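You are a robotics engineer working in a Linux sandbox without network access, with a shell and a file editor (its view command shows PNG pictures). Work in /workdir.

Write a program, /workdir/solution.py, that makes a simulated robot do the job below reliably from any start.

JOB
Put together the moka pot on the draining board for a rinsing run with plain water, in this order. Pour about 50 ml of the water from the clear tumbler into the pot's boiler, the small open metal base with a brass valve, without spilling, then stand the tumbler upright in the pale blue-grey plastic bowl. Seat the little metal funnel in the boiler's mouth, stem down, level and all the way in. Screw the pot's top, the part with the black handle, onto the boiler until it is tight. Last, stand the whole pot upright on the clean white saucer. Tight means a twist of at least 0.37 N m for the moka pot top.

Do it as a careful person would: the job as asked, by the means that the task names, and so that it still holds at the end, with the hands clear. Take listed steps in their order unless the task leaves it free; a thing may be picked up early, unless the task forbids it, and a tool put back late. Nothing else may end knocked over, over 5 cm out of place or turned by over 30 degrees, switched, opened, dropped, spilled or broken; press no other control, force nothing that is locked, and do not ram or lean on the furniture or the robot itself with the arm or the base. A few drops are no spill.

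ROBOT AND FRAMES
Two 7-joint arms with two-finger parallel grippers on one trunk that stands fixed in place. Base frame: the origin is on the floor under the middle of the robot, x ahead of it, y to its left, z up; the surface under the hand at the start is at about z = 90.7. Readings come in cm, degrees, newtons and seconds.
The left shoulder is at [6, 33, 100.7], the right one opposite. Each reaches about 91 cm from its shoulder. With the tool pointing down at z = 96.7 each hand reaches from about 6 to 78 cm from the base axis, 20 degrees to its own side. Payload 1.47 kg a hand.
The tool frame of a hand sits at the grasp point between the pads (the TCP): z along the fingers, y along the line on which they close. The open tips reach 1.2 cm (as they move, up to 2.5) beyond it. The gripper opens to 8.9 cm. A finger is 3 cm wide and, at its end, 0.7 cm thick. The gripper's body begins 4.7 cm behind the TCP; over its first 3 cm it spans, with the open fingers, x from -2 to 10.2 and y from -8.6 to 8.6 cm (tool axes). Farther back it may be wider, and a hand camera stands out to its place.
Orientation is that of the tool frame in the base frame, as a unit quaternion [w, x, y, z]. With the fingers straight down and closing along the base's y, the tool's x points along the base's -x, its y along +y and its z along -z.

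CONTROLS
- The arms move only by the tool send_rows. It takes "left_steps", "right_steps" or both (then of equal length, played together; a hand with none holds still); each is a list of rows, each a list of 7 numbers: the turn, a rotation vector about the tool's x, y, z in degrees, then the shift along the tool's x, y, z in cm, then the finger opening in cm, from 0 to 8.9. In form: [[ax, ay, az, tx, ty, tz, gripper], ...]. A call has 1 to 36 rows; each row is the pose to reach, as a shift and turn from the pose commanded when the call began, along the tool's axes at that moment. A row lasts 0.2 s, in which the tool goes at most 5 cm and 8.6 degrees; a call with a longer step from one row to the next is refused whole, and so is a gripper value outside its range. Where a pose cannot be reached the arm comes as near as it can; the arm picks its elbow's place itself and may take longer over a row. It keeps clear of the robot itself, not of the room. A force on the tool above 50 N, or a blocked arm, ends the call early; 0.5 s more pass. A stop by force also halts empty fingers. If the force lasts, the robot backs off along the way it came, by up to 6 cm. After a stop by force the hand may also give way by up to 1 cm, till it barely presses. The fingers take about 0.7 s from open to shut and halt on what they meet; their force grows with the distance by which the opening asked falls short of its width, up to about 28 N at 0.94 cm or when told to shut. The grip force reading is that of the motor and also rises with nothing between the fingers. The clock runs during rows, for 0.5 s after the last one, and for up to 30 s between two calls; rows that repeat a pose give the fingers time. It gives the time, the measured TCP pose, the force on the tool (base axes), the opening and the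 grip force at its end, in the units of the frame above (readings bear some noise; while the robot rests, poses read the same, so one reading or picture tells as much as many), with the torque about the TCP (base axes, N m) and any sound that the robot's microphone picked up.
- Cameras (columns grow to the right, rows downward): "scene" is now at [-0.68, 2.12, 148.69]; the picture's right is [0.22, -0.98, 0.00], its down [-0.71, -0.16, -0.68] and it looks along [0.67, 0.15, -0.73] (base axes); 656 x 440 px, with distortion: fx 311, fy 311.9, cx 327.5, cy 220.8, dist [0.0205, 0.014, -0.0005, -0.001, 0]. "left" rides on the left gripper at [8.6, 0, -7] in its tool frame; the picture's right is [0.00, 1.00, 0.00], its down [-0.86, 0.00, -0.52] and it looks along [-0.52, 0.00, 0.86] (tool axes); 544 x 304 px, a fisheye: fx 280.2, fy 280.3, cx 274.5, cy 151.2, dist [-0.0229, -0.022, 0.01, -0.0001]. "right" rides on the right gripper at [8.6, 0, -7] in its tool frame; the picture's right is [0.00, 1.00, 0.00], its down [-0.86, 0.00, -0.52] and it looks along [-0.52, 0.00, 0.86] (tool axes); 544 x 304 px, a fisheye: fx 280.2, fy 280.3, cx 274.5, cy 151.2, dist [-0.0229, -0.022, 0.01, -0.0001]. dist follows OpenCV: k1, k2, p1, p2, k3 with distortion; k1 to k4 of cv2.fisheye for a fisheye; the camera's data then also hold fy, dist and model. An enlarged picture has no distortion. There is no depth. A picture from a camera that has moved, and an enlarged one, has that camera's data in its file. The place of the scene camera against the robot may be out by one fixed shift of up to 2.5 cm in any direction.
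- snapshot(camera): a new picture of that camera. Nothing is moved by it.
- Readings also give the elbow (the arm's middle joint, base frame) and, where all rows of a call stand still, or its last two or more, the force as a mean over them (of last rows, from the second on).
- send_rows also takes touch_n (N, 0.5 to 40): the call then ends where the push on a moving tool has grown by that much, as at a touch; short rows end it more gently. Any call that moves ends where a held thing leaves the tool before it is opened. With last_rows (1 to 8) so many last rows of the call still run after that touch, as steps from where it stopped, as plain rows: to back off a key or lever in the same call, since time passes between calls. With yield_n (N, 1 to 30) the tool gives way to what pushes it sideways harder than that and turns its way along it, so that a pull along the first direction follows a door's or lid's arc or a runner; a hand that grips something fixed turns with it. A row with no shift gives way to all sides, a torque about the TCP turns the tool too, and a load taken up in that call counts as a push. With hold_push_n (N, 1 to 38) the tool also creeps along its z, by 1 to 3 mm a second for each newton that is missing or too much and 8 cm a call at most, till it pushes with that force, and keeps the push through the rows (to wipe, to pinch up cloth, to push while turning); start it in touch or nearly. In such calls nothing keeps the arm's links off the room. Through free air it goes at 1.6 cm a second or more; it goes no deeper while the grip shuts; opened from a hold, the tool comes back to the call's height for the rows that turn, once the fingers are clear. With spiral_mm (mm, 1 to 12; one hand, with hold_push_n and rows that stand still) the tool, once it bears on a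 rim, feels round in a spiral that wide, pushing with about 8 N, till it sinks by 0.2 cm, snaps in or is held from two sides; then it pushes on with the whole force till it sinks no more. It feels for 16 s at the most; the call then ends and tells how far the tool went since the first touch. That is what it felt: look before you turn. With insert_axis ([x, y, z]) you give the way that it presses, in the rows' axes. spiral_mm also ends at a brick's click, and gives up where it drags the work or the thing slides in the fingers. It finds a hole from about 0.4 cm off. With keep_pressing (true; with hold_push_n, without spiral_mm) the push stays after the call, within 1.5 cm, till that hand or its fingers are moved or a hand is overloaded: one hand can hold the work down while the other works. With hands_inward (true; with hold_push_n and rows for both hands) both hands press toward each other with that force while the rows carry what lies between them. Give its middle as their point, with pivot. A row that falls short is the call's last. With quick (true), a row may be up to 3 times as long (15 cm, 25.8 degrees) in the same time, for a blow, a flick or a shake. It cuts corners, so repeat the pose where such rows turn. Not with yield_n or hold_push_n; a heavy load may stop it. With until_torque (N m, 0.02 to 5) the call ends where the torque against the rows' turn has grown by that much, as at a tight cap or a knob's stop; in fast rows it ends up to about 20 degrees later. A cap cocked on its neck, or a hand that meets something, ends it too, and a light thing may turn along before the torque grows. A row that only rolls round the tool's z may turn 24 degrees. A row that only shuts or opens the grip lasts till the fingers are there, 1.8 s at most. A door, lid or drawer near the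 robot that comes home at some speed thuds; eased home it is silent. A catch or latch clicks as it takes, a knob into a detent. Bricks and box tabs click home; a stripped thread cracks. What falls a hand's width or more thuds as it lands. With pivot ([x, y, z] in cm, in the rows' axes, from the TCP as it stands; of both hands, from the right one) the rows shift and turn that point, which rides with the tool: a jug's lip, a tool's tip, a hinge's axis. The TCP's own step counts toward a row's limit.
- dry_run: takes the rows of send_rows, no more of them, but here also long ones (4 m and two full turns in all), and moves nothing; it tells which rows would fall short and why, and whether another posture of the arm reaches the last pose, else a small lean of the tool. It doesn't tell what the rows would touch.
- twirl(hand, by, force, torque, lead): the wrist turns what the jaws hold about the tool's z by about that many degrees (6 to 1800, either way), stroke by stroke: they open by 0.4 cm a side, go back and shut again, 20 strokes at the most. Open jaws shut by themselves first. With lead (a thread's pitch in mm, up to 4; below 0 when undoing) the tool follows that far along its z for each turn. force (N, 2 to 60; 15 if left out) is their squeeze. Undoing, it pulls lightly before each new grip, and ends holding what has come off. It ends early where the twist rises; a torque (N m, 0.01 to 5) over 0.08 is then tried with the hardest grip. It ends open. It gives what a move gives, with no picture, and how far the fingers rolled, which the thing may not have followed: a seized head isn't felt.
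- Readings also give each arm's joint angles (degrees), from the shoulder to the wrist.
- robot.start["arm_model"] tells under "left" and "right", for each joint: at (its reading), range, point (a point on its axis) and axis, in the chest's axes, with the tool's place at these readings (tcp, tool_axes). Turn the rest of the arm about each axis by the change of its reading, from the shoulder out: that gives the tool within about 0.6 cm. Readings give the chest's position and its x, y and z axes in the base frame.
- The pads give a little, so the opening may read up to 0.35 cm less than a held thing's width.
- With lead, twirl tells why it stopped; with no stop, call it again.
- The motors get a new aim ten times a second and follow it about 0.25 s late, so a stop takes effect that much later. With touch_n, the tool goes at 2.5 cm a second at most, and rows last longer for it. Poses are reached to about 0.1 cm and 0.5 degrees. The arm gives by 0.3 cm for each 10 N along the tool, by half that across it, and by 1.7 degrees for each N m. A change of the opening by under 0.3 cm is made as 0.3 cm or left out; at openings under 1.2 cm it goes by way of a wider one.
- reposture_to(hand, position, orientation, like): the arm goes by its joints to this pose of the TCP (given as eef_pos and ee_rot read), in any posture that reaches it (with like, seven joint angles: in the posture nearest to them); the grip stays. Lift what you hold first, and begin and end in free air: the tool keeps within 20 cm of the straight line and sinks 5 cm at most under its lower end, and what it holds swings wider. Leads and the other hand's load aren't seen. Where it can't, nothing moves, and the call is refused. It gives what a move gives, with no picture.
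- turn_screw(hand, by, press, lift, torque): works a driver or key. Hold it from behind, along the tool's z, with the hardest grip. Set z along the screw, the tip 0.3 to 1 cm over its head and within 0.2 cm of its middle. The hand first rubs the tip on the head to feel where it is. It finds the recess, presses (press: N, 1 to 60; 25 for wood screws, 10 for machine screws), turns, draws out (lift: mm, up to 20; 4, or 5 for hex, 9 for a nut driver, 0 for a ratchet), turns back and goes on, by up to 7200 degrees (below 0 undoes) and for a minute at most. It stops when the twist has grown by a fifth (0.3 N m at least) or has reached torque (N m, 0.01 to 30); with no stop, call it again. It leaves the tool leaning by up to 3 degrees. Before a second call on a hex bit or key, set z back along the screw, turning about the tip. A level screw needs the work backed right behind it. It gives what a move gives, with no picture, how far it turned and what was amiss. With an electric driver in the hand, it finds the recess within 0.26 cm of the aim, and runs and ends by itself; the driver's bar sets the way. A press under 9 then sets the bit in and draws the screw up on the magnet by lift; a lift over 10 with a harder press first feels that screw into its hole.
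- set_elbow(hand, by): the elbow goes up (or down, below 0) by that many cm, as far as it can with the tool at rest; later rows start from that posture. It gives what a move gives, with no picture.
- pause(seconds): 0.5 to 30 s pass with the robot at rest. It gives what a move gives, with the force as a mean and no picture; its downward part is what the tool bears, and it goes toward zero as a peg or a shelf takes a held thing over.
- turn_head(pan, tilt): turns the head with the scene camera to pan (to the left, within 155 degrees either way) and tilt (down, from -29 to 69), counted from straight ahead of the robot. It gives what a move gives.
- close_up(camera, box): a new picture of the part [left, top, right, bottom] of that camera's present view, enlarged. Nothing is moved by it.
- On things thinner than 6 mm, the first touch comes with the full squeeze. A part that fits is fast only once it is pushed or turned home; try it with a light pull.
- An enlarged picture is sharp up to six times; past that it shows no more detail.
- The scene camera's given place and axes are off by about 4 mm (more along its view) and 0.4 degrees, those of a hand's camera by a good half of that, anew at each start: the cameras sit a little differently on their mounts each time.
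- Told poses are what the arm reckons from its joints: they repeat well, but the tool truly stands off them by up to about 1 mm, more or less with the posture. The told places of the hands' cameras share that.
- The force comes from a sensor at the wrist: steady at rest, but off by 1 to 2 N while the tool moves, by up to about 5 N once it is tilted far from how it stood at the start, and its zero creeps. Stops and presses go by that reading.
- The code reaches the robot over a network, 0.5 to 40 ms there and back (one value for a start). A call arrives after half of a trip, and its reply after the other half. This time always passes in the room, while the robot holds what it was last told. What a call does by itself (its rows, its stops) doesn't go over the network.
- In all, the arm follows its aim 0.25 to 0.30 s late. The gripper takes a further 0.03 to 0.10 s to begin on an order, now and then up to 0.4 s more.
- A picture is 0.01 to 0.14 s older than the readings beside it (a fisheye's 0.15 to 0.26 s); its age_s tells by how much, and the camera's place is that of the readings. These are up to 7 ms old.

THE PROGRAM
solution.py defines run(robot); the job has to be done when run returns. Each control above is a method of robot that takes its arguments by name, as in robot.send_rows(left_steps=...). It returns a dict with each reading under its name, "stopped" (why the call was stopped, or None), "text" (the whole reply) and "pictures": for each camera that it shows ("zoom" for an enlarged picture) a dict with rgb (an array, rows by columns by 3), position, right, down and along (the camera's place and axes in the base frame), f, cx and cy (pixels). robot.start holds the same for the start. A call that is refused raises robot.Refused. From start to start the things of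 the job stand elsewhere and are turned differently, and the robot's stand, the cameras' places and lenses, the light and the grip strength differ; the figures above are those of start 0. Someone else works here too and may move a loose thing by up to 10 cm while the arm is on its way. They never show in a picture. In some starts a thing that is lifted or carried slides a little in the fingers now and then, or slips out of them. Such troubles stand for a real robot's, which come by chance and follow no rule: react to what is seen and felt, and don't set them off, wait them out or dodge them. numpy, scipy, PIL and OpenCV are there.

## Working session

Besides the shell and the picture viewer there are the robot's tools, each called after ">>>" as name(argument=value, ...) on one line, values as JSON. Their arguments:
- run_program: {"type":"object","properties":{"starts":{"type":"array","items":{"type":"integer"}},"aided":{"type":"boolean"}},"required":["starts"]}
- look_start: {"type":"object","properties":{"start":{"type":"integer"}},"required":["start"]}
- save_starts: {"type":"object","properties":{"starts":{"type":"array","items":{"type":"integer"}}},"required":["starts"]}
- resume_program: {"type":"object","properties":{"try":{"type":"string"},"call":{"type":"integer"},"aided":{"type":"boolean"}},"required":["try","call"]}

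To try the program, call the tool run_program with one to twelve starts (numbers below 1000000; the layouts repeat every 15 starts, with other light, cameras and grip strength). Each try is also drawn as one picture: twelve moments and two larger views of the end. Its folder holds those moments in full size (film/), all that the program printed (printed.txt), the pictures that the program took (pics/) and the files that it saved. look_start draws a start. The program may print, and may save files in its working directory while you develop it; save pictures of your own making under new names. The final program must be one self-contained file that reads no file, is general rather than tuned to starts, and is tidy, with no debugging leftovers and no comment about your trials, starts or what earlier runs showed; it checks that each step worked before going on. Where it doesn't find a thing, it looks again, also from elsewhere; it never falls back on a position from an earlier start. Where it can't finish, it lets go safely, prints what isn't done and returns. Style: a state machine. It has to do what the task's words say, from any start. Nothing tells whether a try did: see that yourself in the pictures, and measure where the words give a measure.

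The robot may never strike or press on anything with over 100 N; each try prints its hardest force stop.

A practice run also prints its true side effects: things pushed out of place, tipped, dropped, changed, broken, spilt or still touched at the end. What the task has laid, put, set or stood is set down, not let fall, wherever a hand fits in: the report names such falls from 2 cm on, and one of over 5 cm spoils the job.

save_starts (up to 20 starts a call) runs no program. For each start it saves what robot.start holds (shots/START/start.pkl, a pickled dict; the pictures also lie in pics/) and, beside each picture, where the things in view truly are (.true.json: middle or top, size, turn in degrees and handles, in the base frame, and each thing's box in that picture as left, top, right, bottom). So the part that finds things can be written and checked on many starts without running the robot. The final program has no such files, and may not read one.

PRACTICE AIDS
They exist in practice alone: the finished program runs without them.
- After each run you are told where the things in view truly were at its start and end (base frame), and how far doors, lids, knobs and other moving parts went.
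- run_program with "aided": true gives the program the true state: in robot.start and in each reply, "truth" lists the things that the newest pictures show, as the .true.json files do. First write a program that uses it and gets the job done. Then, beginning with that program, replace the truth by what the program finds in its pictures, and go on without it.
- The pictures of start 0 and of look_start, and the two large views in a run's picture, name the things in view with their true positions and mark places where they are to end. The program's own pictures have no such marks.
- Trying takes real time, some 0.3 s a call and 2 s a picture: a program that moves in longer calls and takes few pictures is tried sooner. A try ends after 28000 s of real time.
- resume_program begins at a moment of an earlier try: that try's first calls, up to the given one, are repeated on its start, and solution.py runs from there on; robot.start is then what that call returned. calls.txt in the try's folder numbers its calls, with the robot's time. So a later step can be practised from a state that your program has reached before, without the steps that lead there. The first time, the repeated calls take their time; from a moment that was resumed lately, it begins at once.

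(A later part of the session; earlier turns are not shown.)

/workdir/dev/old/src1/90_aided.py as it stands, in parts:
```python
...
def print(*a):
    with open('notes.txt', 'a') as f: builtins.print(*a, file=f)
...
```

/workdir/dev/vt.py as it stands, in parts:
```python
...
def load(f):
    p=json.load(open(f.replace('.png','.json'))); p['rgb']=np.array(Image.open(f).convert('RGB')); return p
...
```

>>> run_program(starts=[112,113,114,115,116,117,118,119,120,121,122,123])

```text
start 112: the program ran to its end; ended at 433 s after 311 calls; force stops 0; side effects: none; picture: runs/053_start112/film.png
truly, at the start (base frame, cm): tumbler middle [40.8, 30.0, 95.0], turned -163.0 degrees; moka pot boiler middle [39.3, 17.8, 93.2], turned 41.0 degrees; moka pot funnel middle [50.0, 11.6, 93.0], turned 103.0 degrees; moka boiler top [39.3, 17.8, 90.9], turned 41.0 degrees; saucer middle [46.1, -21.0, 91.7], turned 15.0 degrees; moka pot lid middle [56.0, 1.9, 98.2], turned to -0.0 degrees (shut 0.0, open 110.0); moka pot top middle [56.0, 0.6, 94.0], turned -90.0 degrees; thirteenth curtain ring middle [23.1, 33.8, 83.7], slid to -0.0 (shut 0.0, open 55.2); twelfth curtain ring middle [23.1, 38.9, 83.7], slid to 0.0 (shut 0.0, open 50.9); small plastic bowl middle [64.7, 29.1, 94.2], turned 6.0 degrees; eleventh curtain ring middle [23.1, 43.5, 83.7], slid to -0.0 (shut 0.0, open 47.1)
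truly, at the end (base frame, cm): tumbler middle [64.9, 29.3, 95.4], turned -166.0 degrees; moka pot boiler middle [46.1, -20.9, 94.1], turned 139.0 degrees; suds bowl top [64.7, 29.1, 90.8], turned 6.0 degrees; moka pot funnel middle [46.1, -21.0, 94.5], turned -166.0 degrees; moka boiler top [46.0, -21.0, 91.7], turned 139.0 degrees; saucer middle [46.1, -21.0, 91.7], turned 15.0 degrees; moka pot lid middle [46.0, -20.9, 103.6], turned to -0.0 degrees (shut 0.0, open 110.0); tenth curtain ring middle [23.1, 51.7, 83.8], slid to -0.0 (shut 0.0, open 39.7); eleventh curtain ring middle [23.1, 43.5, 83.7], slid to -0.0 (shut 0.0, open 47.1); ninth curtain ring middle [23.1, 57.4, 83.8], slid to 0.0 (shut 0.0, open 34.8); mug middle [56.5, -66.5, 96.7], turned -55.0 degrees; moka pot top middle [47.0, -21.6, 99.3], turned -34.0 degrees; worn scouring pad middle [57.2, -53.5, 92.6]; twelfth curtain ring middle [23.1, 38.9, 83.7], slid to 0.0 (shut 0.0, open 50.9); eighth curtain ring middle [23.1, 63.5, 83.9], slid to -0.0 (shut 0.0, open 29.5); thirteenth curtain ring middle [23.1, 33.8, 83.7], slid to -0.0 (shut 0.0, open 55.2)
truly, parts that move: moka pot lid turns from 0 (shut) to 110 (open) degrees: -0 at the start, -0 to -0 on the way, -0 at the end; thirteenth curtain ring slides from 0 (shut) to 552 (open) mm: -0 at the start, -0 to -0 on the way, -0 at the end; twelfth curtain ring slides from 0 (shut) to 509 (open) mm: 0 at the start, 0 to 0 on the way, 0 at the end; eleventh curtain ring slides from 0 (shut) to 471 (open) mm: -0 at the start, -0 to -0 on the way, -0 at the end; tenth curtain ring slides from 0 (shut) to 397 (open) mm: -0 at the start, -0 to -0 on the way, -0 at the end; ninth curtain ring slides from 0 (shut) to 348 (open) mm: 0 at the start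, 0 to 0 on the way, 0 at the end; eighth curtain ring slides from 0 (shut) to 295 (open) mm: -0 at the start, -0 to -0 on the way, -0 at the end; seventh curtain ring slides from 0 (shut) to 252 (open) mm: -0 at the start, -0 to -0 on the way, -0 at the end
Done, with 49 ml of water in the pot and its top tightened to 0.60 N m.

start 113: the program ran to its end; ended at 533 s after 385 calls; force stops 0; side effects: none; picture: runs/053_start113/film.png
truly, at the start (base frame, cm): tumbler middle [56.6, 11.4, 95.1], turned 128.0 degrees; moka pot boiler middle [41.1, 8.7, 93.3], turned 76.0 degrees; suds bowl top [61.1, 27.5, 90.8], turned -102.0 degrees; moka pot funnel middle [44.9, 21.5, 93.0], turned -57.0 degrees; moka boiler top [41.0, 8.7, 90.9], turned 76.0 degrees; saucer middle [42.2, -7.2, 91.6], turned 80.0 degrees; moka pot lid middle [56.0, -2.3, 98.3], turned to -0.0 degrees (shut 0.0, open 110.0); moka pot top middle [56.0, -3.6, 94.1], turned -90.0 degrees; small plastic bowl middle [61.1, 27.5, 94.2], turned -102.0 degrees
truly, at the end (base frame, cm): tumbler middle [61.2, 27.4, 95.4], turned 105.0 degrees; moka pot boiler middle [42.3, -7.2, 94.0], turned -168.0 degrees; moka boiler top [42.3, -7.3, 91.6], turned -168.0 degrees; saucer middle [42.2, -7.2, 91.6], turned 80.0 degrees; tenth curtain ring middle [23.2, 51.7, 83.8], slid to -0.0 (shut 0.0, open 39.7); eleventh curtain ring middle [23.2, 43.5, 83.7], slid to -0.0 (shut 0.0, open 47.1); ninth curtain ring middle [23.2, 57.4, 83.8], slid to 0.0 (shut 0.0, open 34.8); mug middle [56.5, -66.5, 96.7], turned -55.0 degrees; worn scouring pad middle [57.2, -53.5, 92.6]; twelfth curtain ring middle [23.2, 38.9, 83.7], slid to 0.0 (shut 0.0, open 50.9); thirteenth curtain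 ring middle [23.2, 33.8, 83.7], slid to -0.0 (shut 0.0, open 55.2)
truly, parts that move: moka pot lid turns from 0 (shut) to 110 (open) degrees: -0 at the start, -0 to -0 on the way, -0 at the end; tenth curtain ring slides from 0 (shut) to 397 (open) mm: -0 at the start, -0 to -0 on the way, -0 at the end; eleventh curtain ring slides from 0 (shut) to 471 (open) mm: -0 at the start, -0 to -0 on the way, -0 at the end; ninth curtain ring slides from 0 (shut) to 348 (open) mm: 0 at the start, 0 to 0 on the way, 0 at the end; twelfth curtain ring slides from 0 (shut) to 509 (open) mm: 0 at the start, 0 to 0 on the way, 0 at the end; thirteenth curtain ring slides from 0 (shut) to 552 (open) mm: -0 at the start, -0 to -0 on the way, -0 at the end; seventh curtain ring slides from 0 (shut) to 252 (open) mm: -0 at the start, -0 to -0 on the way, -0 at the end; dishwasher power key slides from 0 (shut) to 2 (open) mm: -0 at the start, -0 to -0 on the way, -0 at the end
Trouble in tightening the top: the pot slipped out of the fingers.
Done, with 48 ml of water in the pot and its top tightened to 0.55 N m.

start 114: the program ran to its end; ended at 561 s after 393 calls; force stops 0; side effects: none; picture: runs/053_start114/film.png
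truly, at the start (base frame, cm): tumbler middle [47.4, 27.7, 95.0], turned 103.0 degrees; moka pot boiler middle [60.9, 13.2, 93.2], turned 54.0 degrees; moka pot funnel middle [49.3, 9.6, 93.0], turned 178.0 degrees; moka boiler top [60.9, 13.2, 90.9], turned 54.0 degrees; saucer middle [68.0, -22.3, 91.7], turned -95.0 degrees; moka pot lid middle [66.0, 0.0, 98.2], turned to -0.0 degrees (shut 0.0, open 110.0); moka pot top middle [66.0, -1.2, 94.0], turned -90.0 degrees
truly, at the end (base frame, cm): tumbler middle [75.7, 28.4, 95.4], turned 67.0 degrees; moka pot boiler middle [68.0, -22.3, 94.1], turned -155.0 degrees; suds bowl top [76.3, 27.8, 90.8], turned -12.0 degrees; moka pot funnel middle [68.0, -22.3, 94.5], turned -26.0 degrees; moka boiler top [68.0, -22.3, 91.7], turned -155.0 degrees; saucer middle [68.0, -22.3, 91.7], turned -95.0 degrees; tenth curtain ring middle [33.2, 51.7, 83.8], slid to -0.0 (shut 0.0, open 39.7); eleventh curtain ring middle [33.2, 43.5, 83.7], slid to -0.0 (shut 0.0, open 47.1); ninth curtain ring middle [33.2, 57.4, 83.8], slid to 0.0 (shut 0.0, open 34.8); twelfth curtain ring middle [33.2, 38.9, 83.7], slid to 0.0 (shut 0.0, open 50.9); eighth curtain ring middle [33.2, 63.4, 83.9], slid to -0.0 (shut 0.0, open 29.5); seventh curtain ring middle [33.2, 68.6, 83.9], slid to -0.0 (shut 0.0, open 25.2)
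truly, parts that move: moka pot lid turns from 0 (shut) to 110 (open) degrees: -0 at the start, -0 to -0 on the way, -0 at the end; tenth curtain ring slides from 0 (shut) to 397 (open) mm: -0 at the start, -0 to -0 on the way, -0 at the end; eleventh curtain ring slides from 0 (shut) to 471 (open) mm: -0 at the start, -0 to -0 on the way, -0 at the end; ninth curtain ring slides from 0 (shut) to 348 (open) mm: 0 at the start, 0 to 0 on the way, 0 at the end; twelfth curtain ring slides from 0 (shut) to 509 (open) mm: 0 at the start, 0 to 0 on the way, 0 at the end; eighth curtain ring slides from 0 (shut) to 295 (open) mm: -0 at the start, -0 to -0 on the way, -0 at the end; thirteenth curtain ring slides from 0 (shut) to 552 (open) mm: -0 at the start, -0 to -0 on the way, -0 at the end; seventh curtain ring slides from 0 (shut) to 252 (open) mm: -0 at the start, -0 to -0 on the way, -0 at the end
Done, with 51 ml of water in the pot and its top tightened to 0.53 N m.

start 115: the program ran to its end; ended at 438 s after 309 calls; force stops 0; side effects: none; picture: runs/053_start115/film.png
truly, at the start (base frame, cm): tumbler middle [48.5, 17.0, 95.0], turned 75.0 degrees; moka pot boiler middle [38.5, 5.3, 93.3], turned 48.0 degrees; suds bowl top [68.1, 9.3, 90.9], turned 164.0 degrees; moka pot funnel middle [39.4, -14.8, 93.2], turned -138.0 degrees; moka boiler top [38.5, 5.3, 90.9], turned 48.0 degrees; saucer middle [48.8, -28.6, 91.7], turned 165.0 degrees; moka pot lid middle [50.7, -11.9, 98.3], turned to -0.0 degrees (shut 0.0, open 110.0); moka pot top middle [50.7, -13.2, 94.1], turned -90.0 degrees; small plastic bowl middle [68.1, 9.3, 94.3], turned 164.0 degrees; thirteenth curtain ring middle [23.2, 28.8, 83.7], slid to -0.0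 (shut 0.0, open 55.2)
truly, at the end (base frame, cm): tumbler middle [68.3, 9.5, 95.5], turned 60.0 degrees; moka pot boiler middle [48.8, -28.5, 94.1], turned 156.0 degrees; suds bowl top [68.1, 9.3, 90.9], turned 164.0 degrees; moka pot funnel middle [48.8, -28.5, 94.5], turned -21.0 degrees; moka boiler top [48.8, -28.6, 91.8], turned 156.0 degrees; saucer middle [48.8, -28.6, 91.7], turned 165.0 degrees; moka pot lid middle [48.8, -28.5, 103.6], turned to -0.0 degrees (shut 0.0, open 110.0); moka pot top middle [49.8, -29.1, 99.4], turned -30.0 degrees; ninth curtain ring middle [23.2, 52.4, 83.8], slid to 0.0 (shut 0.0, open 34.8); tenth curtain ring middle [23.2, 46.7, 83.8], slid to -0.0 (shut 0.0, open 39.7); eighth curtain ring middle [23.2, 58.4, 83.9], slid to -0.0 (shut 0.0, open 29.5); eleventh curtain ring middle [23.2, 38.5, 83.7], slid to -0.0 (shut 0.0, open 47.1); worn scouring pad middle [57.2, -58.5, 92.6]; mug middle [56.5, -71.5, 96.7], turned -55.0 degrees; twelfth curtain ring middle [23.2, 33.9, 83.7], slid to 0.0 (shut 0.0, open 50.9); thirteenth curtain ring middle [23.2, 28.8, 83.7], slid to -0.0 (shut 0.0, open 55.2)
truly, parts that move: moka pot lid turns from 0 (shut) to 110 (open) degrees: -0 at the start, -0 to -0 on the way, -0 at the end; thirteenth curtain ring slides from 0 (shut) to 552 (open) mm: -0 at the start, -0 to -0 on the way, -0 at the end; ninth curtain ring slides from 0 (shut) to 348 (open) mm: 0 at the start, 0 to 0 on the way, 0 at the end; tenth curtain ring slides from 0 (shut) to 397 (open) mm: -0 at the start, -0 to -0 on the way, -0 at the end; eighth curtain ring slides from 0 (shut) to 295 (open) mm: -0 at the start, -0 to -0 on the way, -0 at the end; eleventh curtain ring slides from 0 (shut) to 471 (open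) mm: -0 at the start, -0 to -0 on the way, -0 at the end; seventh curtain ring slides from 0 (shut) to 252 (open) mm: -0 at the start, -0 to -0 on the way, -0 at the end; twelfth curtain ring slides from 0 (shut) to 509 (open) mm: 0 at the start, 0 to 0 on the way, 0 at the end
Done, with 47 ml of water in the pot and its top tightened to 0.52 N m.

start 116: the program ran to its end; ended at 526 s after 371 calls; force stops 0; side effects: none; picture: runs/053_start116/film.png
truly, at the start (base frame, cm): tumbler middle [50.5, 38.6, 94.9], turned -95.0 degrees; moka pot boiler middle [47.7, 12.9, 93.3], turned 5.0 degrees; moka pot funnel middle [42.0, 0.2, 93.1], turned -73.0 degrees; moka boiler top [47.7, 12.9, 90.9], turned 5.0 degrees; saucer middle [59.8, -17.7, 91.7], turned -110.0 degrees; moka pot lid middle [61.0, 4.7, 98.2], turned to -0.0 degrees (shut 0.0, open 110.0); moka pot top middle [61.0, 3.4, 94.0], turned -90.0 degrees
truly, at the end (base frame, cm): tumbler middle [72.1, 21.1, 95.5], turned -82.0 degrees; moka pot boiler middle [59.8, -17.9, 94.1], turned 83.0 degrees; suds bowl top [72.0, 21.1, 90.9], turned 44.0 degrees; moka pot funnel middle [59.7, -17.8, 94.5], turned 45.0 degrees; moka boiler top [59.8, -17.9, 91.7], turned 83.0 degrees; saucer middle [59.8, -17.7, 91.7], turned -110.0 degrees; eleventh curtain ring middle [28.2, 48.5, 83.7], slid to -0.0 (shut 0.0, open 47.1); twelfth curtain ring middle [28.2, 43.9, 83.7], slid to 0.0 (shut 0.0, open 50.9); tenth curtain ring middle [28.2, 56.7, 83.8], slid to -0.0 (shut 0.0, open 39.7); thirteenth curtain ring middle [28.2, 38.8, 83.7], slid to -0.0 (shut 0.0, open 55.2); ninth curtain ring middle [28.2, 62.4, 83.8], slid to 0.0 (shut 0.0, open 34.8); mug middle [61.5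, -61.5, 96.7], turned -55.0 degrees; worn scouring pad middle [62.2, -48.5, 92.6]
truly, parts that move: moka pot lid turns from 0 (shut) to 110 (open) degrees: -0 at the start, -0 to -0 on the way, -0 at the end; eleventh curtain ring slides from 0 (shut) to 471 (open) mm: -0 at the start, -0 to -0 on the way, -0 at the end; tenth curtain ring slides from 0 (shut) to 397 (open) mm: -0 at the start, -0 to -0 on the way, -0 at the end; twelfth curtain ring slides from 0 (shut) to 509 (open) mm: 0 at the start, 0 to 0 on the way, 0 at the end; thirteenth curtain ring slides from 0 (shut) to 552 (open) mm: -0 at the start, -0 to -0 on the way, -0 at the end; ninth curtain ring slides from 0 (shut) to 348 (open) mm: 0 at the start, 0 to 0 on the way, 0 at the end; eighth curtain ring slides from 0 (shut) to 295 (open) mm: -0 at the start, -0 to -0 on the way, -0 at the end; seventh curtain ring slides from 0 (shut) to 252 (open) mm: -0 at the start, -0 to -0 on the way, -0 at the end
Trouble in finding the things: the funnel is not where it was.
Done, with 50 ml of water in the pot and its top tightened to 0.56 N m.

start 117: the program ran to its end; ended at 464 s after 309 calls; force stops 0; side effects: none; picture: runs/053_start117/film.png
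truly, at the start (base frame, cm): tumbler middle [42.2, 30.9, 95.0], turned -177.0 degrees; moka pot boiler middle [51.5, 8.3, 93.3], turned -118.0 degrees; moka pot funnel middle [49.4, -4.1, 93.1], turned -114.0 degrees; moka boiler top [51.6, 8.3, 90.9], turned -118.0 degrees; saucer middle [53.2, -25.6, 91.7], turned 41.0 degrees; moka pot lid middle [58.2, -6.9, 98.3], turned to -0.0 degrees (shut 0.0, open 110.0); moka pot top middle [58.2, -8.2, 94.1], turned -90.0 degrees
truly, at the end (base frame, cm): tumbler middle [69.5, 30.8, 95.4], turned 125.0 degrees; moka pot boiler middle [53.1, -25.6, 94.1], turned 4.0 degrees; suds bowl top [69.5, 30.7, 90.8], turned -47.0 degrees; moka pot funnel middle [53.1, -25.6, 94.5], turned 0.0 degrees; moka boiler top [53.1, -25.6, 91.8], turned 4.0 degrees; saucer middle [53.2, -25.6, 91.7], turned 41.0 degrees; tenth curtain ring middle [28.2, 51.7, 83.8], slid to -0.0 (shut 0.0, open 39.7); moka pot lid middle [53.1, -25.5, 103.6], turned to -0.0 degrees (shut 0.0, open 110.0); eleventh curtain ring middle [28.2, 43.5, 83.7], slid to -0.0 (shut 0.0, open 47.1); ninth curtain ring middle [28.2, 57.4, 83.8], slid to 0.0 (shut 0.0, open 34.8); twelfth curtain ring middle [28.2, 38.9, 83.7], slid to 0.0 (shut 0.0, open 50.9); eighth curtain ring middle [28.2, 63.4, 83.9], slid to -0.0 (shut 0.0, open 29.5); moka pot top middle [54.2, -26.1, 99.4], turned -28.0 degrees; thirteenth curtain ring middle [28.2, 33.8, 83.7], slid to -0.0 (shut 0.0, open 55.2); seventh curtain ring middle [28.2, 68.6, 83.9], slid to -0.0 (shut 0.0, open 25.2); mug middle [61.5, -66.5, 96.7], turned -55.0 degrees
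truly, parts that move: moka pot lid turns from 0 (shut) to 110 (open) degrees: -0 at the start, -0 to -0 on the way, -0 at the end; tenth curtain ring slides from 0 (shut) to 397 (open) mm: -0 at the start, -0 to -0 on the way, -0 at the end; eleventh curtain ring slides from 0 (shut) to 471 (open) mm: -0 at the start, -0 to -0 on the way, -0 at the end; ninth curtain ring slides from 0 (shut) to 348 (open) mm: 0 at the start, 0 to 0 on the way, 0 at the end; twelfth curtain ring slides from 0 (shut) to 509 (open) mm: 0 at the start, 0 to 0 on the way, 0 at the end; eighth curtain ring slides from 0 (shut) to 295 (open) mm: -0 at the start, -0 to -0 on the way, -0 at the end; thirteenth curtain ring slides from 0 (shut) to 552 (open) mm: -0 at the start, -0 to -0 on the way, -0 at the end; seventh curtain ring slides from 0 (shut) to 252 (open) mm: -0 at the start, -0 to -0 on the way, -0 at the end
Done, with 49 ml of water in the pot and its top tightened to 0.53 N m.

start 118: the program ran to its end; ended at 442 s after 308 calls; force stops 0; side effects: none; picture: runs/053_start118/film.png
truly, at the start (base frame, cm): tumbler middle [46.6, 25.6, 95.0], turned -89.0 degrees; moka pot boiler middle [38.3, -4.6, 93.3], turned -10.0 degrees; suds bowl top [61.9, 26.2, 90.8], turned -30.0 degrees; moka pot funnel middle [56.7, -3.3, 93.1], turned -118.0 degrees; moka boiler top [38.3, -4.6, 91.0], turned -10.0 degrees; saucer middle [54.3, -30.9, 91.8], turned -6.0 degrees; moka pot lid middle [52.6, -11.9, 98.3], turned to -0.0 degrees (shut 0.0, open 110.0); moka pot top middle [52.6, -13.2, 94.1], turned -90.0 degrees
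truly, at the end (base frame, cm): tumbler middle [62.1, 26.2, 95.4], turned -84.0 degrees; moka pot boiler middle [54.4, -30.8, 94.1], turned 109.0 degrees; suds bowl top [61.9, 26.2, 90.8], turned -30.0 degrees; moka pot funnel middle [54.4, -30.9, 94.5], turned -9.0 degrees; moka boiler top [54.4, -30.8, 91.8], turned 109.0 degrees; saucer middle [54.3, -30.9, 91.8], turned -6.0 degrees; moka pot lid middle [54.4, -30.8, 103.6], turned to -0.0 degrees (shut 0.0, open 110.0); moka pot top middle [55.4, -31.5, 99.4], turned -34.0 degrees; eighth curtain ring middle [23.2, 58.4, 83.9], slid to -0.0 (shut 0.0, open 29.5); worn scouring pad middle [57.2, -58.5, 92.6]; seventh curtain ring middle [23.2, 63.6, 83.9], slid to -0.0 (shut 0.0, open 25.2); mug middle [56.5, -71.5, 96.7], turned -55.0 degrees; twelfth curtain ring middle [23.2, 33.9, 83.7], slid to 0.0 (shut 0.0, open 50.9)
truly, parts that move: moka pot lid turns from 0 (shut) to 110 (open) degrees: -0 at the start, -0 to -0 on the way, -0 at the end; ninth curtain ring slides from 0 (shut) to 348 (open) mm: 0 at the start, 0 to 0 on the way, 0 at the end; tenth curtain ring slides from 0 (shut) to 397 (open) mm: -0 at the start, -0 to -0 on the way, -0 at the end; eighth curtain ring slides from 0 (shut) to 295 (open) mm: -0 at the start, -0 to -0 on the way, -0 at the end; eleventh curtain ring slides from 0 (shut) to 471 (open) mm: -0 at the start, -0 to -0 on the way, -0 at the end; seventh curtain ring slides from 0 (shut) to 252 (open) mm: -0 at the start, -0 to -0 on the way, -0 at the end; twelfth curtain ring slides from 0 (shut) to 509 (open) mm: 0 at the start, 0 to 0 on the way, 0 at the end; sixth curtain ring slides from 0 (shut) to 199 (open) mm: 0 at the start, 0 to 0 on the way, 0 at the end
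Done, with 49 ml of water in the pot and its top tightened to 0.60 N m.

start 119: the program ran to its end; ended at 486 s after 344 calls; force stops 0; side effects: none; picture: runs/053_start119/film.png
truly, at the start (base frame, cm): tumbler middle [45.7, 26.9, 95.0], turned -52.0 degrees; moka pot boiler middle [50.2, -14.3, 93.4], turned -88.0 degrees; moka pot funnel middle [53.0, 10.6, 93.0], turned -22.0 degrees; moka boiler top [50.3, -14.3, 91.0], turned -88.0 degrees; saucer middle [51.9, -29.6, 91.7], turned 126.0 degrees; moka pot lid middle [61.0, -6.6, 98.3], turned to -0.0 degrees (shut 0.0, open 110.0); moka pot top middle [61.0, -7.9, 94.0], turned -90.0 degrees
truly, at the end (base frame, cm): tumbler middle [76.9, 26.3, 95.4], turned -107.0 degrees; moka pot boiler middle [52.1, -29.6, 94.1], turned 39.0 degrees; suds bowl top [76.0, 27.0, 90.8], turned -36.0 degrees; moka boiler top [52.0, -29.6, 91.8], turned 39.0 degrees; saucer middle [51.9, -29.6, 91.7], turned 126.0 degrees; moka pot lid middle [52.0, -29.5, 103.6], turned to -0.0 degrees (shut 0.0, open 110.0); moka pot top middle [53.0, -30.1, 99.4], turned -32.0 degrees; ninth curtain ring middle [28.1, 52.4, 83.8], slid to 0.0 (shut 0.0, open 34.8); tenth curtain ring middle [28.1, 46.7, 83.8], slid to -0.0 (shut 0.0, open 39.7); eighth curtain ring middle [28.1, 58.5, 83.9], slid to -0.0 (shut 0.0, open 29.5); eleventh curtain ring middle [28.1, 38.5, 83.7], slid to -0.0 (shut 0.0, open 47.1); seventh curtain ring middle [28.1, 63.6, 83.9], slid to -0.0 (shut 0.0, open 25.2); twelfth curtain ring middle [28.1, 33.9, 83.7], slid to 0.0 (shut 0.0, open 50.9); sixth curtain ring middle [28.1, 69.7, 83.9], slid to 0.0 (shut 0.0, open 19.9); thirteenth curtain ring middle [28.1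, 28.8, 83.7], slid to -0.0 (shut 0.0, open 55.2); worn scouring pad middle [62.2, -58.5, 92.6]
truly, parts that move: moka pot lid turns from 0 (shut) to 110 (open) degrees: -0 at the start, -0 to -0 on the way, -0 at the end; ninth curtain ring slides from 0 (shut) to 348 (open) mm: 0 at the start, 0 to 0 on the way, 0 at the end; tenth curtain ring slides from 0 (shut) to 397 (open) mm: -0 at the start, -0 to -0 on the way, -0 at the end; eighth curtain ring slides from 0 (shut) to 295 (open) mm: -0 at the start, -0 to -0 on the way, -0 at the end; eleventh curtain ring slides from 0 (shut) to 471 (open) mm: -0 at the start, -0 to -0 on the way, -0 at the end; seventh curtain ring slides from 0 (shut) to 252 (open) mm: -0 at the start, -0 to -0 on the way, -0 at the end; twelfth curtain ring slides from 0 (shut) to 509 (open) mm: 0 at the start, 0 to 0 on the way, 0 at the end; sixth curtain ring slides from 0 (shut) to 199 (open) mm: 0 at the start, 0 to 0 on the way, 0 at the end
Done, with 48 ml of water in the pot and its top tightened to 0.57 N m.

start 120: the program ran to its end; ended at 461 s after 309 calls; force stops 0; side effects: none; picture: runs/053_start120/film.png
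truly, at the start (base frame, cm): tumbler middle [54.1, 30.8, 95.0], turned -146.0 degrees; moka pot boiler middle [42.8, 10.3, 93.3], turned 144.0 degrees; moka pot funnel middle [65.7, -11.3, 93.2], turned -2.0 degrees; moka boiler top [42.8, 10.2, 90.9], turned 144.0 degrees; saucer middle [45.9, -13.5, 91.7], turned -151.0 degrees; moka pot lid middle [61.0, 3.1, 98.3], turned to -0.0 degrees (shut 0.0, open 110.0)
truly, at the end (base frame, cm): tumbler middle [70.4, 24.6, 95.4], turned 139.0 degrees; moka pot boiler middle [46.0, -13.3, 94.1], turned -172.0 degrees; suds bowl top [70.3, 24.6, 90.8], turned 112.0 degrees; moka pot funnel middle [46.0, -13.3, 94.5], turned 37.0 degrees; moka boiler top [46.0, -13.3, 91.7], turned -172.0 degrees; saucer middle [45.9, -13.5, 91.7], turned -151.0 degrees; eleventh curtain ring middle [28.1, 48.5, 83.7], slid to -0.0 (shut 0.0, open 47.1); twelfth curtain ring middle [28.1, 43.9, 83.7], slid to 0.0 (shut 0.0, open 50.9); tenth curtain ring middle [28.1, 56.7, 83.8], slid to -0.0 (shut 0.0, open 39.7); thirteenth curtain ring middle [28.1, 38.8, 83.7], slid to -0.0 (shut 0.0, open 55.2); ninth curtain ring middle [28.1, 62.4, 83.8], slid to 0.0 (shut 0.0, open 34.8); mug middle [61.5, -61.5, 96.7], turned -55.0 degrees; eighth curtain ring middle [28.1, 68.5, 83.9], slid to -0.0 (shut 0.0, open 29.5); worn scouring pad middle [62.2, -48.5, 92.6]; moka pot lid middle [46.0, -13.3, 103.5], turned to -0.0 degrees (shut 0.0, open 110.0)
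truly, parts that move: moka pot lid turns from 0 (shut) to 110 (open) degrees: -0 at the start, -0 to -0 on the way, -0 at the end; eleventh curtain ring slides from 0 (shut) to 471 (open) mm: -0 at the start, -0 to -0 on the way, -0 at the end; twelfth curtain ring slides from 0 (shut) to 509 (open) mm: 0 at the start, 0 to 0 on the way, 0 at the end; tenth curtain ring slides from 0 (shut) to 397 (open) mm: -0 at the start, -0 to -0 on the way, -0 at the end; thirteenth curtain ring slides from 0 (shut) to 552 (open) mm: -0 at the start, -0 to -0 on the way, -0 at the end; ninth curtain ring slides from 0 (shut) to 348 (open) mm: 0 at the start, 0 to 0 on the way, 0 at the end; eighth curtain ring slides from 0 (shut) to 295 (open) mm: -0 at the start, -0 to -0 on the way, -0 at the end; seventh curtain ring slides from 0 (shut) to 252 (open) mm: -0 at the start, -0 to -0 on the way, -0 at the end
Done, with 48 ml of water in the pot and its top tightened to 0.52 N m.

start 121: the program ran to its end; ended at 480 s after 388 calls; force stops 0; side effects: water glass tipped; spilled 63 ml or g; something was spilt; picture: runs/053_start121/film.png
truly, at the start (base frame, cm): tumbler middle [44.0, 34.7, 95.0], turned 100.0 degrees; moka pot boiler middle [42.3, 15.7, 93.3], turned 28.0 degrees; moka pot funnel middle [40.0, 0.5, 93.1], turned -167.0 degrees; moka boiler top [42.3, 15.7, 90.9], turned 28.0 degrees; saucer middle [54.6, -17.0, 91.7], turned -155.0 degrees; moka pot lid middle [56.0, 6.6, 98.2], turned to -0.0 degrees (shut 0.0, open 110.0); moka pot top middle [56.0, 5.3, 94.0], turned -90.0 degrees
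truly, at the end (base frame, cm): tumbler middle [47.7, 26.7, 94.2], turned 26.0 degrees; moka pot boiler middle [42.3, 15.7, 93.3], turned 28.0 degrees; suds bowl top [67.5, 38.8, 90.7], turned 98.0 degrees; moka pot funnel middle [40.0, 0.5, 93.1], turned -167.0 degrees; moka boiler top [42.3, 15.7, 90.9], turned 28.0 degrees; saucer middle [54.6, -17.0, 91.7], turned -155.0 degrees; mug middle [56.5, -61.5, 96.7], turned -55.0 degrees; eleventh curtain ring middle [23.1, 48.5, 83.7], slid to -0.0 (shut 0.0, open 47.1); twelfth curtain ring middle [23.1, 43.9, 83.7], slid to 0.0 (shut 0.0, open 50.9); tenth curtain ring middle [23.1, 56.7, 83.8], slid to -0.0 (shut 0.0, open 39.7); worn scouring pad middle [57.2, -48.5, 92.6]; thirteenth curtain ring middle [23.1, 38.8, 83.7], slid to -0.0 (shut 0.0, open 55.2); ninth curtain ring middle [23.1, 62.4, 83.8], slid to 0.0 (shut 0.0, open 34.8)
truly, parts that move: moka pot lid turns from 0 (shut) to 110 (open) degrees: -0 at the start, -0 to -0 on the way, -0 at the end; eleventh curtain ring slides from 0 (shut) to 471 (open) mm: -0 at the start, -0 to -0 on the way, -0 at the end; twelfth curtain ring slides from 0 (shut) to 509 (open) mm: 0 at the start, 0 to 0 on the way, 0 at the end; tenth curtain ring slides from 0 (shut) to 397 (open) mm: -0 at the start, -0 to -0 on the way, -0 at the end; thirteenth curtain ring slides from 0 (shut) to 552 (open) mm: -0 at the start, -0 to -0 on the way, -0 at the end; ninth curtain ring slides from 0 (shut) to 348 (open) mm: 0 at the start, 0 to 0 on the way, 0 at the end; eighth curtain ring slides from 0 (shut) to 295 (open) mm: -0 at the start, -0 to -0 on the way, -0 at the end; dishwasher start key slides from 0 (shut) to 2 (open) mm: -0 at the start, -0 to -0 on the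 way, -0 at the end
Trouble in standing the tumbler in the bowl: the tumbler slipped out of the fingers.
Trouble in standing the tumbler in the bowl: the tumbler is not where it was.
Trouble in standing the tumbler in the bowl: the tumbler is not where it was.
Trouble in standing the tumbler in the bowl: the tumbler is not where it was.
Trouble in standing the tumbler in the bowl: the tumbler is not where it was.
Trouble in standing the tumbler in the bowl: the tumbler is not where it was.
Trouble in standing the tumbler in the bowl: the tumbler is not where it was.
Trouble in standing the tumbler in the bowl: the tumbler is not where it was.
Stopped. Not done: standing the tumbler in the bowl; seating the funnel; screwing the top on; tightening the top; standing the pot on the saucer.

start 122: the program ran to its end; ended at 480 s after 340 calls; force stops 0; side effects: none; picture: runs/053_start122/film.png
truly, at the start (base frame, cm): tumbler middle [47.8, 34.3, 94.9], turned -32.0 degrees; moka pot boiler middle [54.0, 17.6, 93.2], turned 14.0 degrees; moka pot funnel middle [39.3, 20.2, 93.0], turned 127.0 degrees; moka boiler top [54.0, 17.7, 90.9], turned 14.0 degrees; saucer middle [49.0, -21.3, 91.7], turned 85.0 degrees; moka pot lid middle [56.0, 1.2, 98.2], turned to -0.0 degrees (shut 0.0, open 110.0); moka pot top middle [56.0, -0.1, 94.0], turned -90.0 degrees; thirteenth curtain ring middle [23.2, 33.8, 83.7], slid to -0.0 (shut 0.0, open 55.2); twelfth curtain ring middle [23.2, 38.9, 83.7], slid to 0.0 (shut 0.0, open 50.9); eleventh curtain ring middle [23.2, 43.5, 83.7], slid to -0.0 (shut 0.0, open 47.1)
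truly, at the end (base frame, cm): tumbler middle [69.7, 32.9, 95.4], turned -27.0 degrees; moka pot boiler middle [49.1, -21.2, 94.1], turned 143.0 degrees; suds bowl top [69.6, 32.8, 90.8], turned 19.0 degrees; moka pot funnel middle [49.1, -21.3, 94.5], turned -149.0 degrees; moka boiler top [49.0, -21.3, 91.7], turned 143.0 degrees; saucer middle [49.0, -21.3, 91.7], turned 85.0 degrees; tenth curtain ring middle [23.2, 51.7, 83.8], slid to -0.0 (shut 0.0, open 39.7); moka pot lid middle [49.1, -21.2, 103.6], turned to -0.0 degrees (shut 0.0, open 110.0); eleventh curtain ring middle [23.2, 43.5, 83.7], slid to -0.0 (shut 0.0, open 47.1); ninth curtain ring middle [23.2, 57.4, 83.8], slid to 0.0 (shut 0.0, open 34.8); mug middle [56.5, -66.5, 96.7], turned -55.0 degrees; worn scouring pad middle [57.2, -53.5, 92.6]; twelfth curtain ring middle [23.2, 38.9, 83.7], slid to 0.0 (shut 0.0, open 50.9); eighth curtain ring middle [23.2, 63.4, 83.9], slid to -0.0 (shut 0.0, open 29.5); moka pot top middle [50.0, -21.9, 99.4], turned -36.0 degrees; thirteenth curtain ring middle [23.2, 33.8, 83.7], slid to -0.0 (shut 0.0, open 55.2)
truly, parts that move: moka pot lid turns from 0 (shut) to 110 (open) degrees: -0 at the start, -0 to -0 on the way, -0 at the end; thirteenth curtain ring slides from 0 (shut) to 552 (open) mm: -0 at the start, -0 to -0 on the way, -0 at the end; twelfth curtain ring slides from 0 (shut) to 509 (open) mm: 0 at the start, 0 to 0 on the way, 0 at the end; eleventh curtain ring slides from 0 (shut) to 471 (open) mm: -0 at the start, -0 to -0 on the way, -0 at the end; tenth curtain ring slides from 0 (shut) to 397 (open) mm: -0 at the start, -0 to -0 on the way, -0 at the end; ninth curtain ring slides from 0 (shut) to 348 (open) mm: 0 at the start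, 0 to 0 on the way, 0 at the end; eighth curtain ring slides from 0 (shut) to 295 (open) mm: -0 at the start, -0 to -0 on the way, -0 at the end; seventh curtain ring slides from 0 (shut) to 252 (open) mm: -0 at the start, -0 to -0 on the way, -0 at the end
Done, with 48 ml of water in the pot and its top tightened to 0.54 N m.

start 123: the program ran to its end; ended at 546 s after 392 calls; force stops 0; side effects: none; picture: runs/053_start123/film.png
truly, at the start (base frame, cm): tumbler middle [46.5, 27.2, 95.0], turned 168.0 degrees; moka pot boiler middle [42.3, 5.7, 93.3], turned 52.0 degrees; moka pot funnel middle [36.6, 18.7, 93.0], turned -149.0 degrees; moka boiler top [42.3, 5.7, 90.9], turned 52.0 degrees; saucer middle [44.6, -20.9, 91.7], turned -177.0 degrees; moka pot lid middle [56.0, 1.0, 98.2], turned to -0.0 degrees (shut 0.0, open 110.0); moka pot top middle [56.0, -0.3, 94.0], turned -90.0 degrees
truly, at the end (base frame, cm): tumbler middle [68.2, 26.3, 95.4], turned 80.0 degrees; moka pot boiler middle [44.5, -20.9, 94.1], turned 15.0 degrees; moka boiler top [44.4, -20.9, 91.7], turned 15.0 degrees; saucer middle [44.6, -20.9, 91.7], turned -177.0 degrees; moka pot lid middle [44.4, -20.8, 103.6], turned to -0.0 degrees (shut 0.0, open 110.0); tenth curtain ring middle [23.2, 51.7, 83.8], slid to -0.0 (shut 0.0, open 39.7); eleventh curtain ring middle [23.2, 43.5, 83.7], slid to -0.0 (shut 0.0, open 47.1); moka pot top middle [43.2, -20.9, 99.3], turned -178.0 degrees; ninth curtain ring middle [23.2, 57.4, 83.8], slid to 0.0 (shut 0.0, open 34.8); mug middle [56.5, -66.5, 96.7], turned -55.0 degrees; worn scouring pad middle [57.2, -53.5, 92.6]; twelfth curtain ring middle [23.2, 38.9, 83.7], slid to 0.0 (shut 0.0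, open 50.9); eighth curtain ring middle [23.2, 63.4, 83.9], slid to -0.0 (shut 0.0, open 29.5); thirteenth curtain ring middle [23.2, 33.8, 83.7], slid to -0.0 (shut 0.0, open 55.2); seventh curtain ring middle [23.2, 68.6, 83.9], slid to -0.0 (shut 0.0, open 25.2)
truly, parts that move: moka pot lid turns from 0 (shut) to 110 (open) degrees: -0 at the start, -0 to -0 on the way, -0 at the end; tenth curtain ring slides from 0 (shut) to 397 (open) mm: -0 at the start, -0 to -0 on the way, -0 at the end; eleventh curtain ring slides from 0 (shut) to 471 (open) mm: -0 at the start, -0 to -0 on the way, -0 at the end; ninth curtain ring slides from 0 (shut) to 348 (open) mm: 0 at the start, 0 to 0 on the way, 0 at the end; twelfth curtain ring slides from 0 (shut) to 509 (open) mm: 0 at the start, 0 to 0 on the way, 0 at the end; eighth curtain ring slides from 0 (shut) to 295 (open) mm: -0 at the start, -0 to -0 on the way, -0 at the end; thirteenth curtain ring slides from 0 (shut) to 552 (open) mm: -0 at the start, -0 to -0 on the way, -0 at the end; seventh curtain ring slides from 0 (shut) to 252 (open) mm: -0 at the start, -0 to -0 on the way, -0 at the end
Trouble in pouring 50 ml of water into the boiler: the tumbler has slid in the fingers.
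Trouble in tightening the top: the pot slipped out of the fingers.
Done, with 48 ml of water in the pot and its top tightened to 0.58 N m.
```

```bash
cd /workdir; cp solution.py dev/final_v1.py; ls runs/053_start121 runs/053_start121/film runs/053_start121/pics | head -150; head -c 1500 runs/053_start121/calls.txt; wc -l runs/053_start121/calls.txt
```

```text
runs/053_start121:
calls.txt
film
film.png
pics
printed.txt
solution.py

runs/053_start121/film:
00_0s.png
01_25s.png
02_52s.png
03_76s.png
04_99s.png
05_129s.png
06_171s.png
07_213s.png
08_269s.png
09_332s.png
10_409s.png
11_480s.png

runs/053_start121/pics:
000_left.json
000_left.png
000_right.json
000_right.png
000_scene.json
000_scene.png
006_left.json
006_left.png
010_left.json
010_left.png
011_zoom.json
011_zoom.png
012_zoom.json
012_zoom.png
018_right.json
018_right.png
022_right.json
022_right.png
023_zoom.json
023_zoom.png
024_zoom.json
024_zoom.png
034_right.json
034_right.png
035_zoom.json
035_zoom.png
040_right.json
040_right.png
041_zoom.json
041_zoom.png
050_left.json
050_left.png
051_zoom.json
051_zoom.png
055_left.json
055_left.png
056_zoom.json
056_zoom.png
061_left.json
061_left.png
062_zoom.json
062_zoom.png
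067_left.json
067_left.png
068_zoom.json
068_zoom.png
074_left.json
074_left.png
084_left.json
084_left.png
094_left.json
094_left.png
101_right.json
101_right.png
108_left.json
108_left.png
111_left.json
111_left.png
121_left.json
121_left.png
130_left.json
130_left.png
131_zoom.json
131_zoom.png
137_left.json
137_left.png
138_zoom.json
138_zoom.png
143_left.json
143_left.png
159_left.json
159_left.png
163_left.json
163_left.png
164_zoom.json
164_zoom.png
165_zoom.json
165_zoom.png
170_right.json
170_right.png
174_right.json
174_right.png
175_zoom.json
175_zoom.png
176_zoom.json
176_zoom.png
183_left.json
183_left.png
184_zoom.json
184_zoom.png
189_left.json
189_left.png
199_left.json
199_left.png
202_left.json
202_left.png
203_zoom.json
203_zoom.png
204_zoom.json
204_zoom.png
211_right.json
211_right.png
214_right.json
214_right.png
215_zoom.json
215_zoom.png
216_zoom.json
216_zoom.png
224_left.json
224_left.png
225_zoom.json
225_zoom.png
231_left.json
231_left.png
241_left.json
241_left.png
244_left.json
244_left.png
245_zoom.json
245_zoom.png
246_zoom.json
246_zoom.png
253_right.json
253_right.png
256_right.json
256_right.png
257_zoom.json
1 6.0 s send_rows
2 7.4 s set_elbow
3 9.2 s send_rows
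4 10.2 s pause
5 10.2 s snapshot
6 12.0 s send_rows
7 13.1 s pause
8 13.1 s snapshot
9 13.1 s close_up
10 13.2 s close_up
11 19.1 s send_rows
12 20.6 s set_elbow
13 22.4 s send_rows
14 23.4 s pause
15 23.5 s snapshot
16 25.2 s send_rows
17 26.3 s pause
18 26.3 s snapshot
19 26.4 s close_up
20 26.4 s close_up
21 32.2 s send_rows
22 33.0 s send_rows
23 33.7 s send_rows
24 36.5 s send_rows
25 37.3 s send_rows
26 38.0 s send_rows
27 39.1 s pause
28 39.1 s snapshot
29 39.2 s close_up
30 45.4 s send_rows
31 46.1 s send_rows
32 47.1 s pause
33 47.2 s snapshot
34 47.3 s close_up
35 51.8 s send_rows
36 52.6 s send_rows
37 53.4 s send_rows
38 57.7 s send_rows
39 58.5 s send_rows
40 59.5 s pause
41 59.6 s snapshot
42 59.7 s close_up
43 65.8 s send_rows
44 66.8 s pause
45 66.9 s snapshot
46 67.0 s close_up
47 70.1 s send_rows
48 70.9 s send_rows
49 71.9 s pause
50 71.9 s snapshot
51 72.1 s close_up
52 73.3 s send_rows
53 75.2 s send_rows
54 76.2 s pause
55 76.3 s snapshot
56 76.4 s close_up
57 79.8 s send_rows
58 81.7 s set_elbow
59 82.8 s send_rows
60 83.9 s pause
61 83.9 s snapshot
62 88.1 s send_rows
63 88.9 s send_rows
64 89.7 s send_rows
65 91.0 s send_rows
66 92.4 s send_rows
67 93.9 s pause
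68 95.0 s pause
69 95.0 s snapshot
70 99.2 s send_rows
71 100.0 s send_rows
72 101.4 s set_elbow
73 105.0 s send_rows
74 108.6 s send_rows
75 109.3 s send_rows
76 110.4 s pause
77 110.4 s snapshot
78 111.6 s send_rows
79 112.4 s send_rows
80388 runs/053_start121/calls.txt
```

View /workdir/runs/053_start121/film.png

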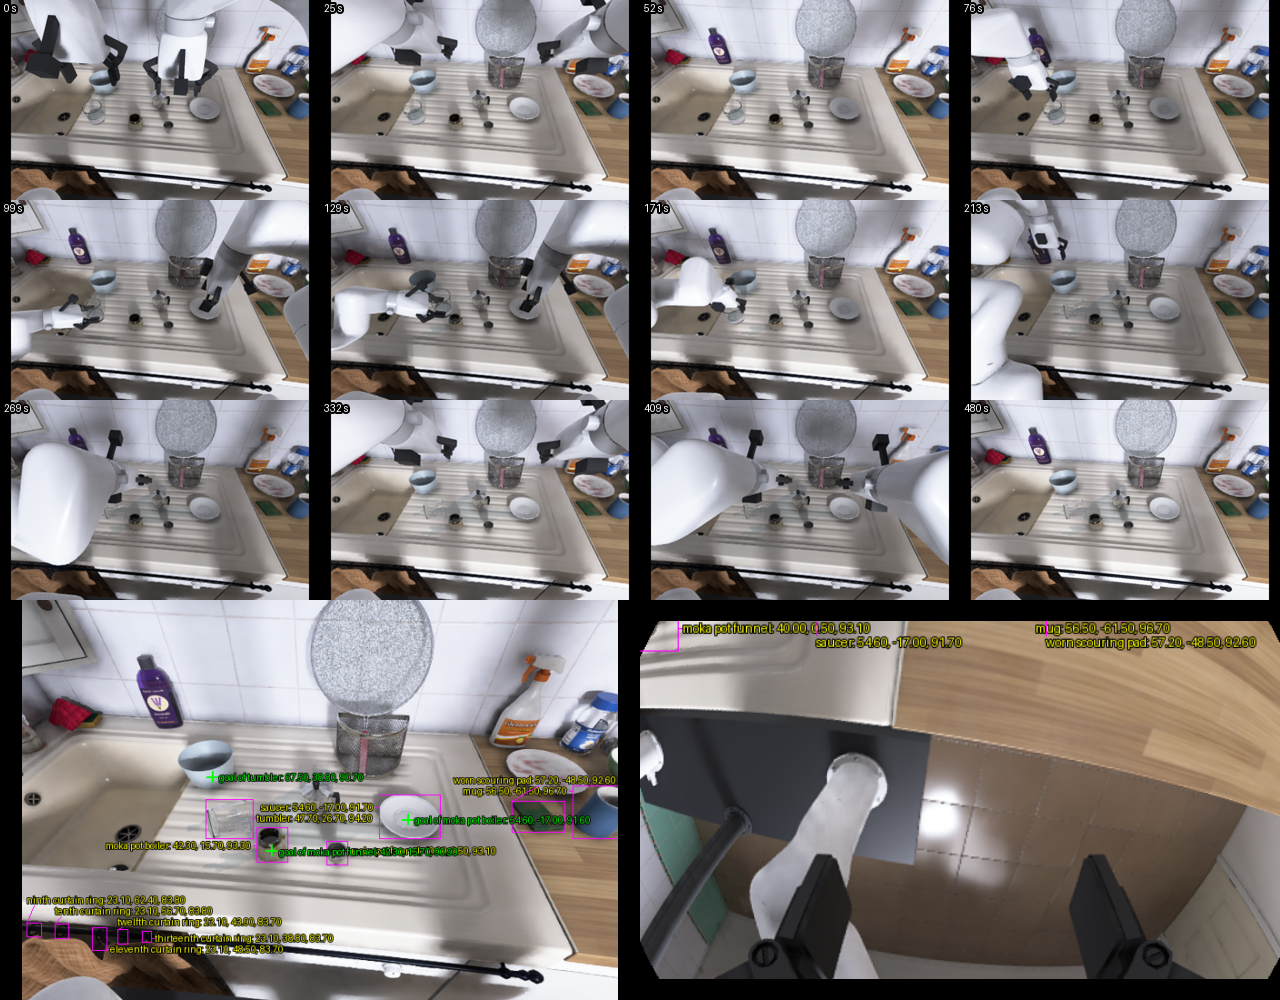

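```bash
cd /workdir/runs/053_start121; sed -n 105,140p calls.txt; python3 - <<'E'
from PIL import Image
import json
fs=['pics/137_left.png','pics/143_left.png','film/06_171s.png','film/07_213s.png','pics/183_left.png','pics/189_left.png']
W=Image.new('RGB',(1320,1200))
for i,f in enumerate(fs):
    im=Image.open(f).convert('RGB'); im.thumbnail((660,400)); W.paste(im,((i%2)*660,(i//2)*400))
W.save('/tmp/a.png')
for f in ['137_left','143_left']:
    print(json.load(open('pics/'+f+'.json')))
E
```

```text
105 157.9 s send_rows
106 158.9 s pause
107 158.9 s snapshot
108 159.1 s close_up
109 160.3 s send_rows
110 162.7 s send_rows
111 163.4 s send_rows
112 164.5 s pause
113 164.5 s snapshot
114 164.6 s close_up
115 165.8 s send_rows
116 166.6 s send_rows
117 167.4 s send_rows
118 168.4 s pause
119 168.4 s snapshot
120 171.0 s send_rows
121 171.8 s send_rows
122 173.2 s send_rows
123 174.5 s send_rows
124 176.4 s send_rows
125 177.8 s send_rows
126 179.4 s send_rows
127 181.3 s send_rows
128 183.9 s send_rows
129 184.7 s send_rows
130 186.0 s set_elbow
131 187.3 s send_rows
132 188.4 s pause
133 188.4 s snapshot
134 190.2 s send_rows
135 191.2 s pause
136 191.2 s snapshot
137 191.3 s close_up
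138 191.3 s close_up
139 193.9 s send_rows
140 195.5 s set_elbow
{'position': [49.1, 35.2, 116.5], 'right': [0.0507, -0.9987, 0.003], 'down': [-0.8562, -0.042, 0.515], 'along': [-0.5142, -0.0287, -0.8572], 'f': 280.2, 'cx': 274.5, 'cy': 151.2, 'fy': 280.3, 'dist': [-0.0229, -0.022, 0.01, -0.0001], 'model': 'fisheye', 'age_s': 0.177}
{'position': [49.33, 35.42, 111.45], 'right': [0.0482, -0.9988, 0.0022], 'down': [-0.9589, -0.0457, 0.28], 'along': [-0.2796, -0.0156, -0.96], 'f': 280.2, 'cx': 274.5, 'cy': 151.2, 'fy': 280.3, 'dist': [-0.0229, -0.022, 0.01, -0.0001], 'model': 'fisheye', 'age_s': 0.171}
```

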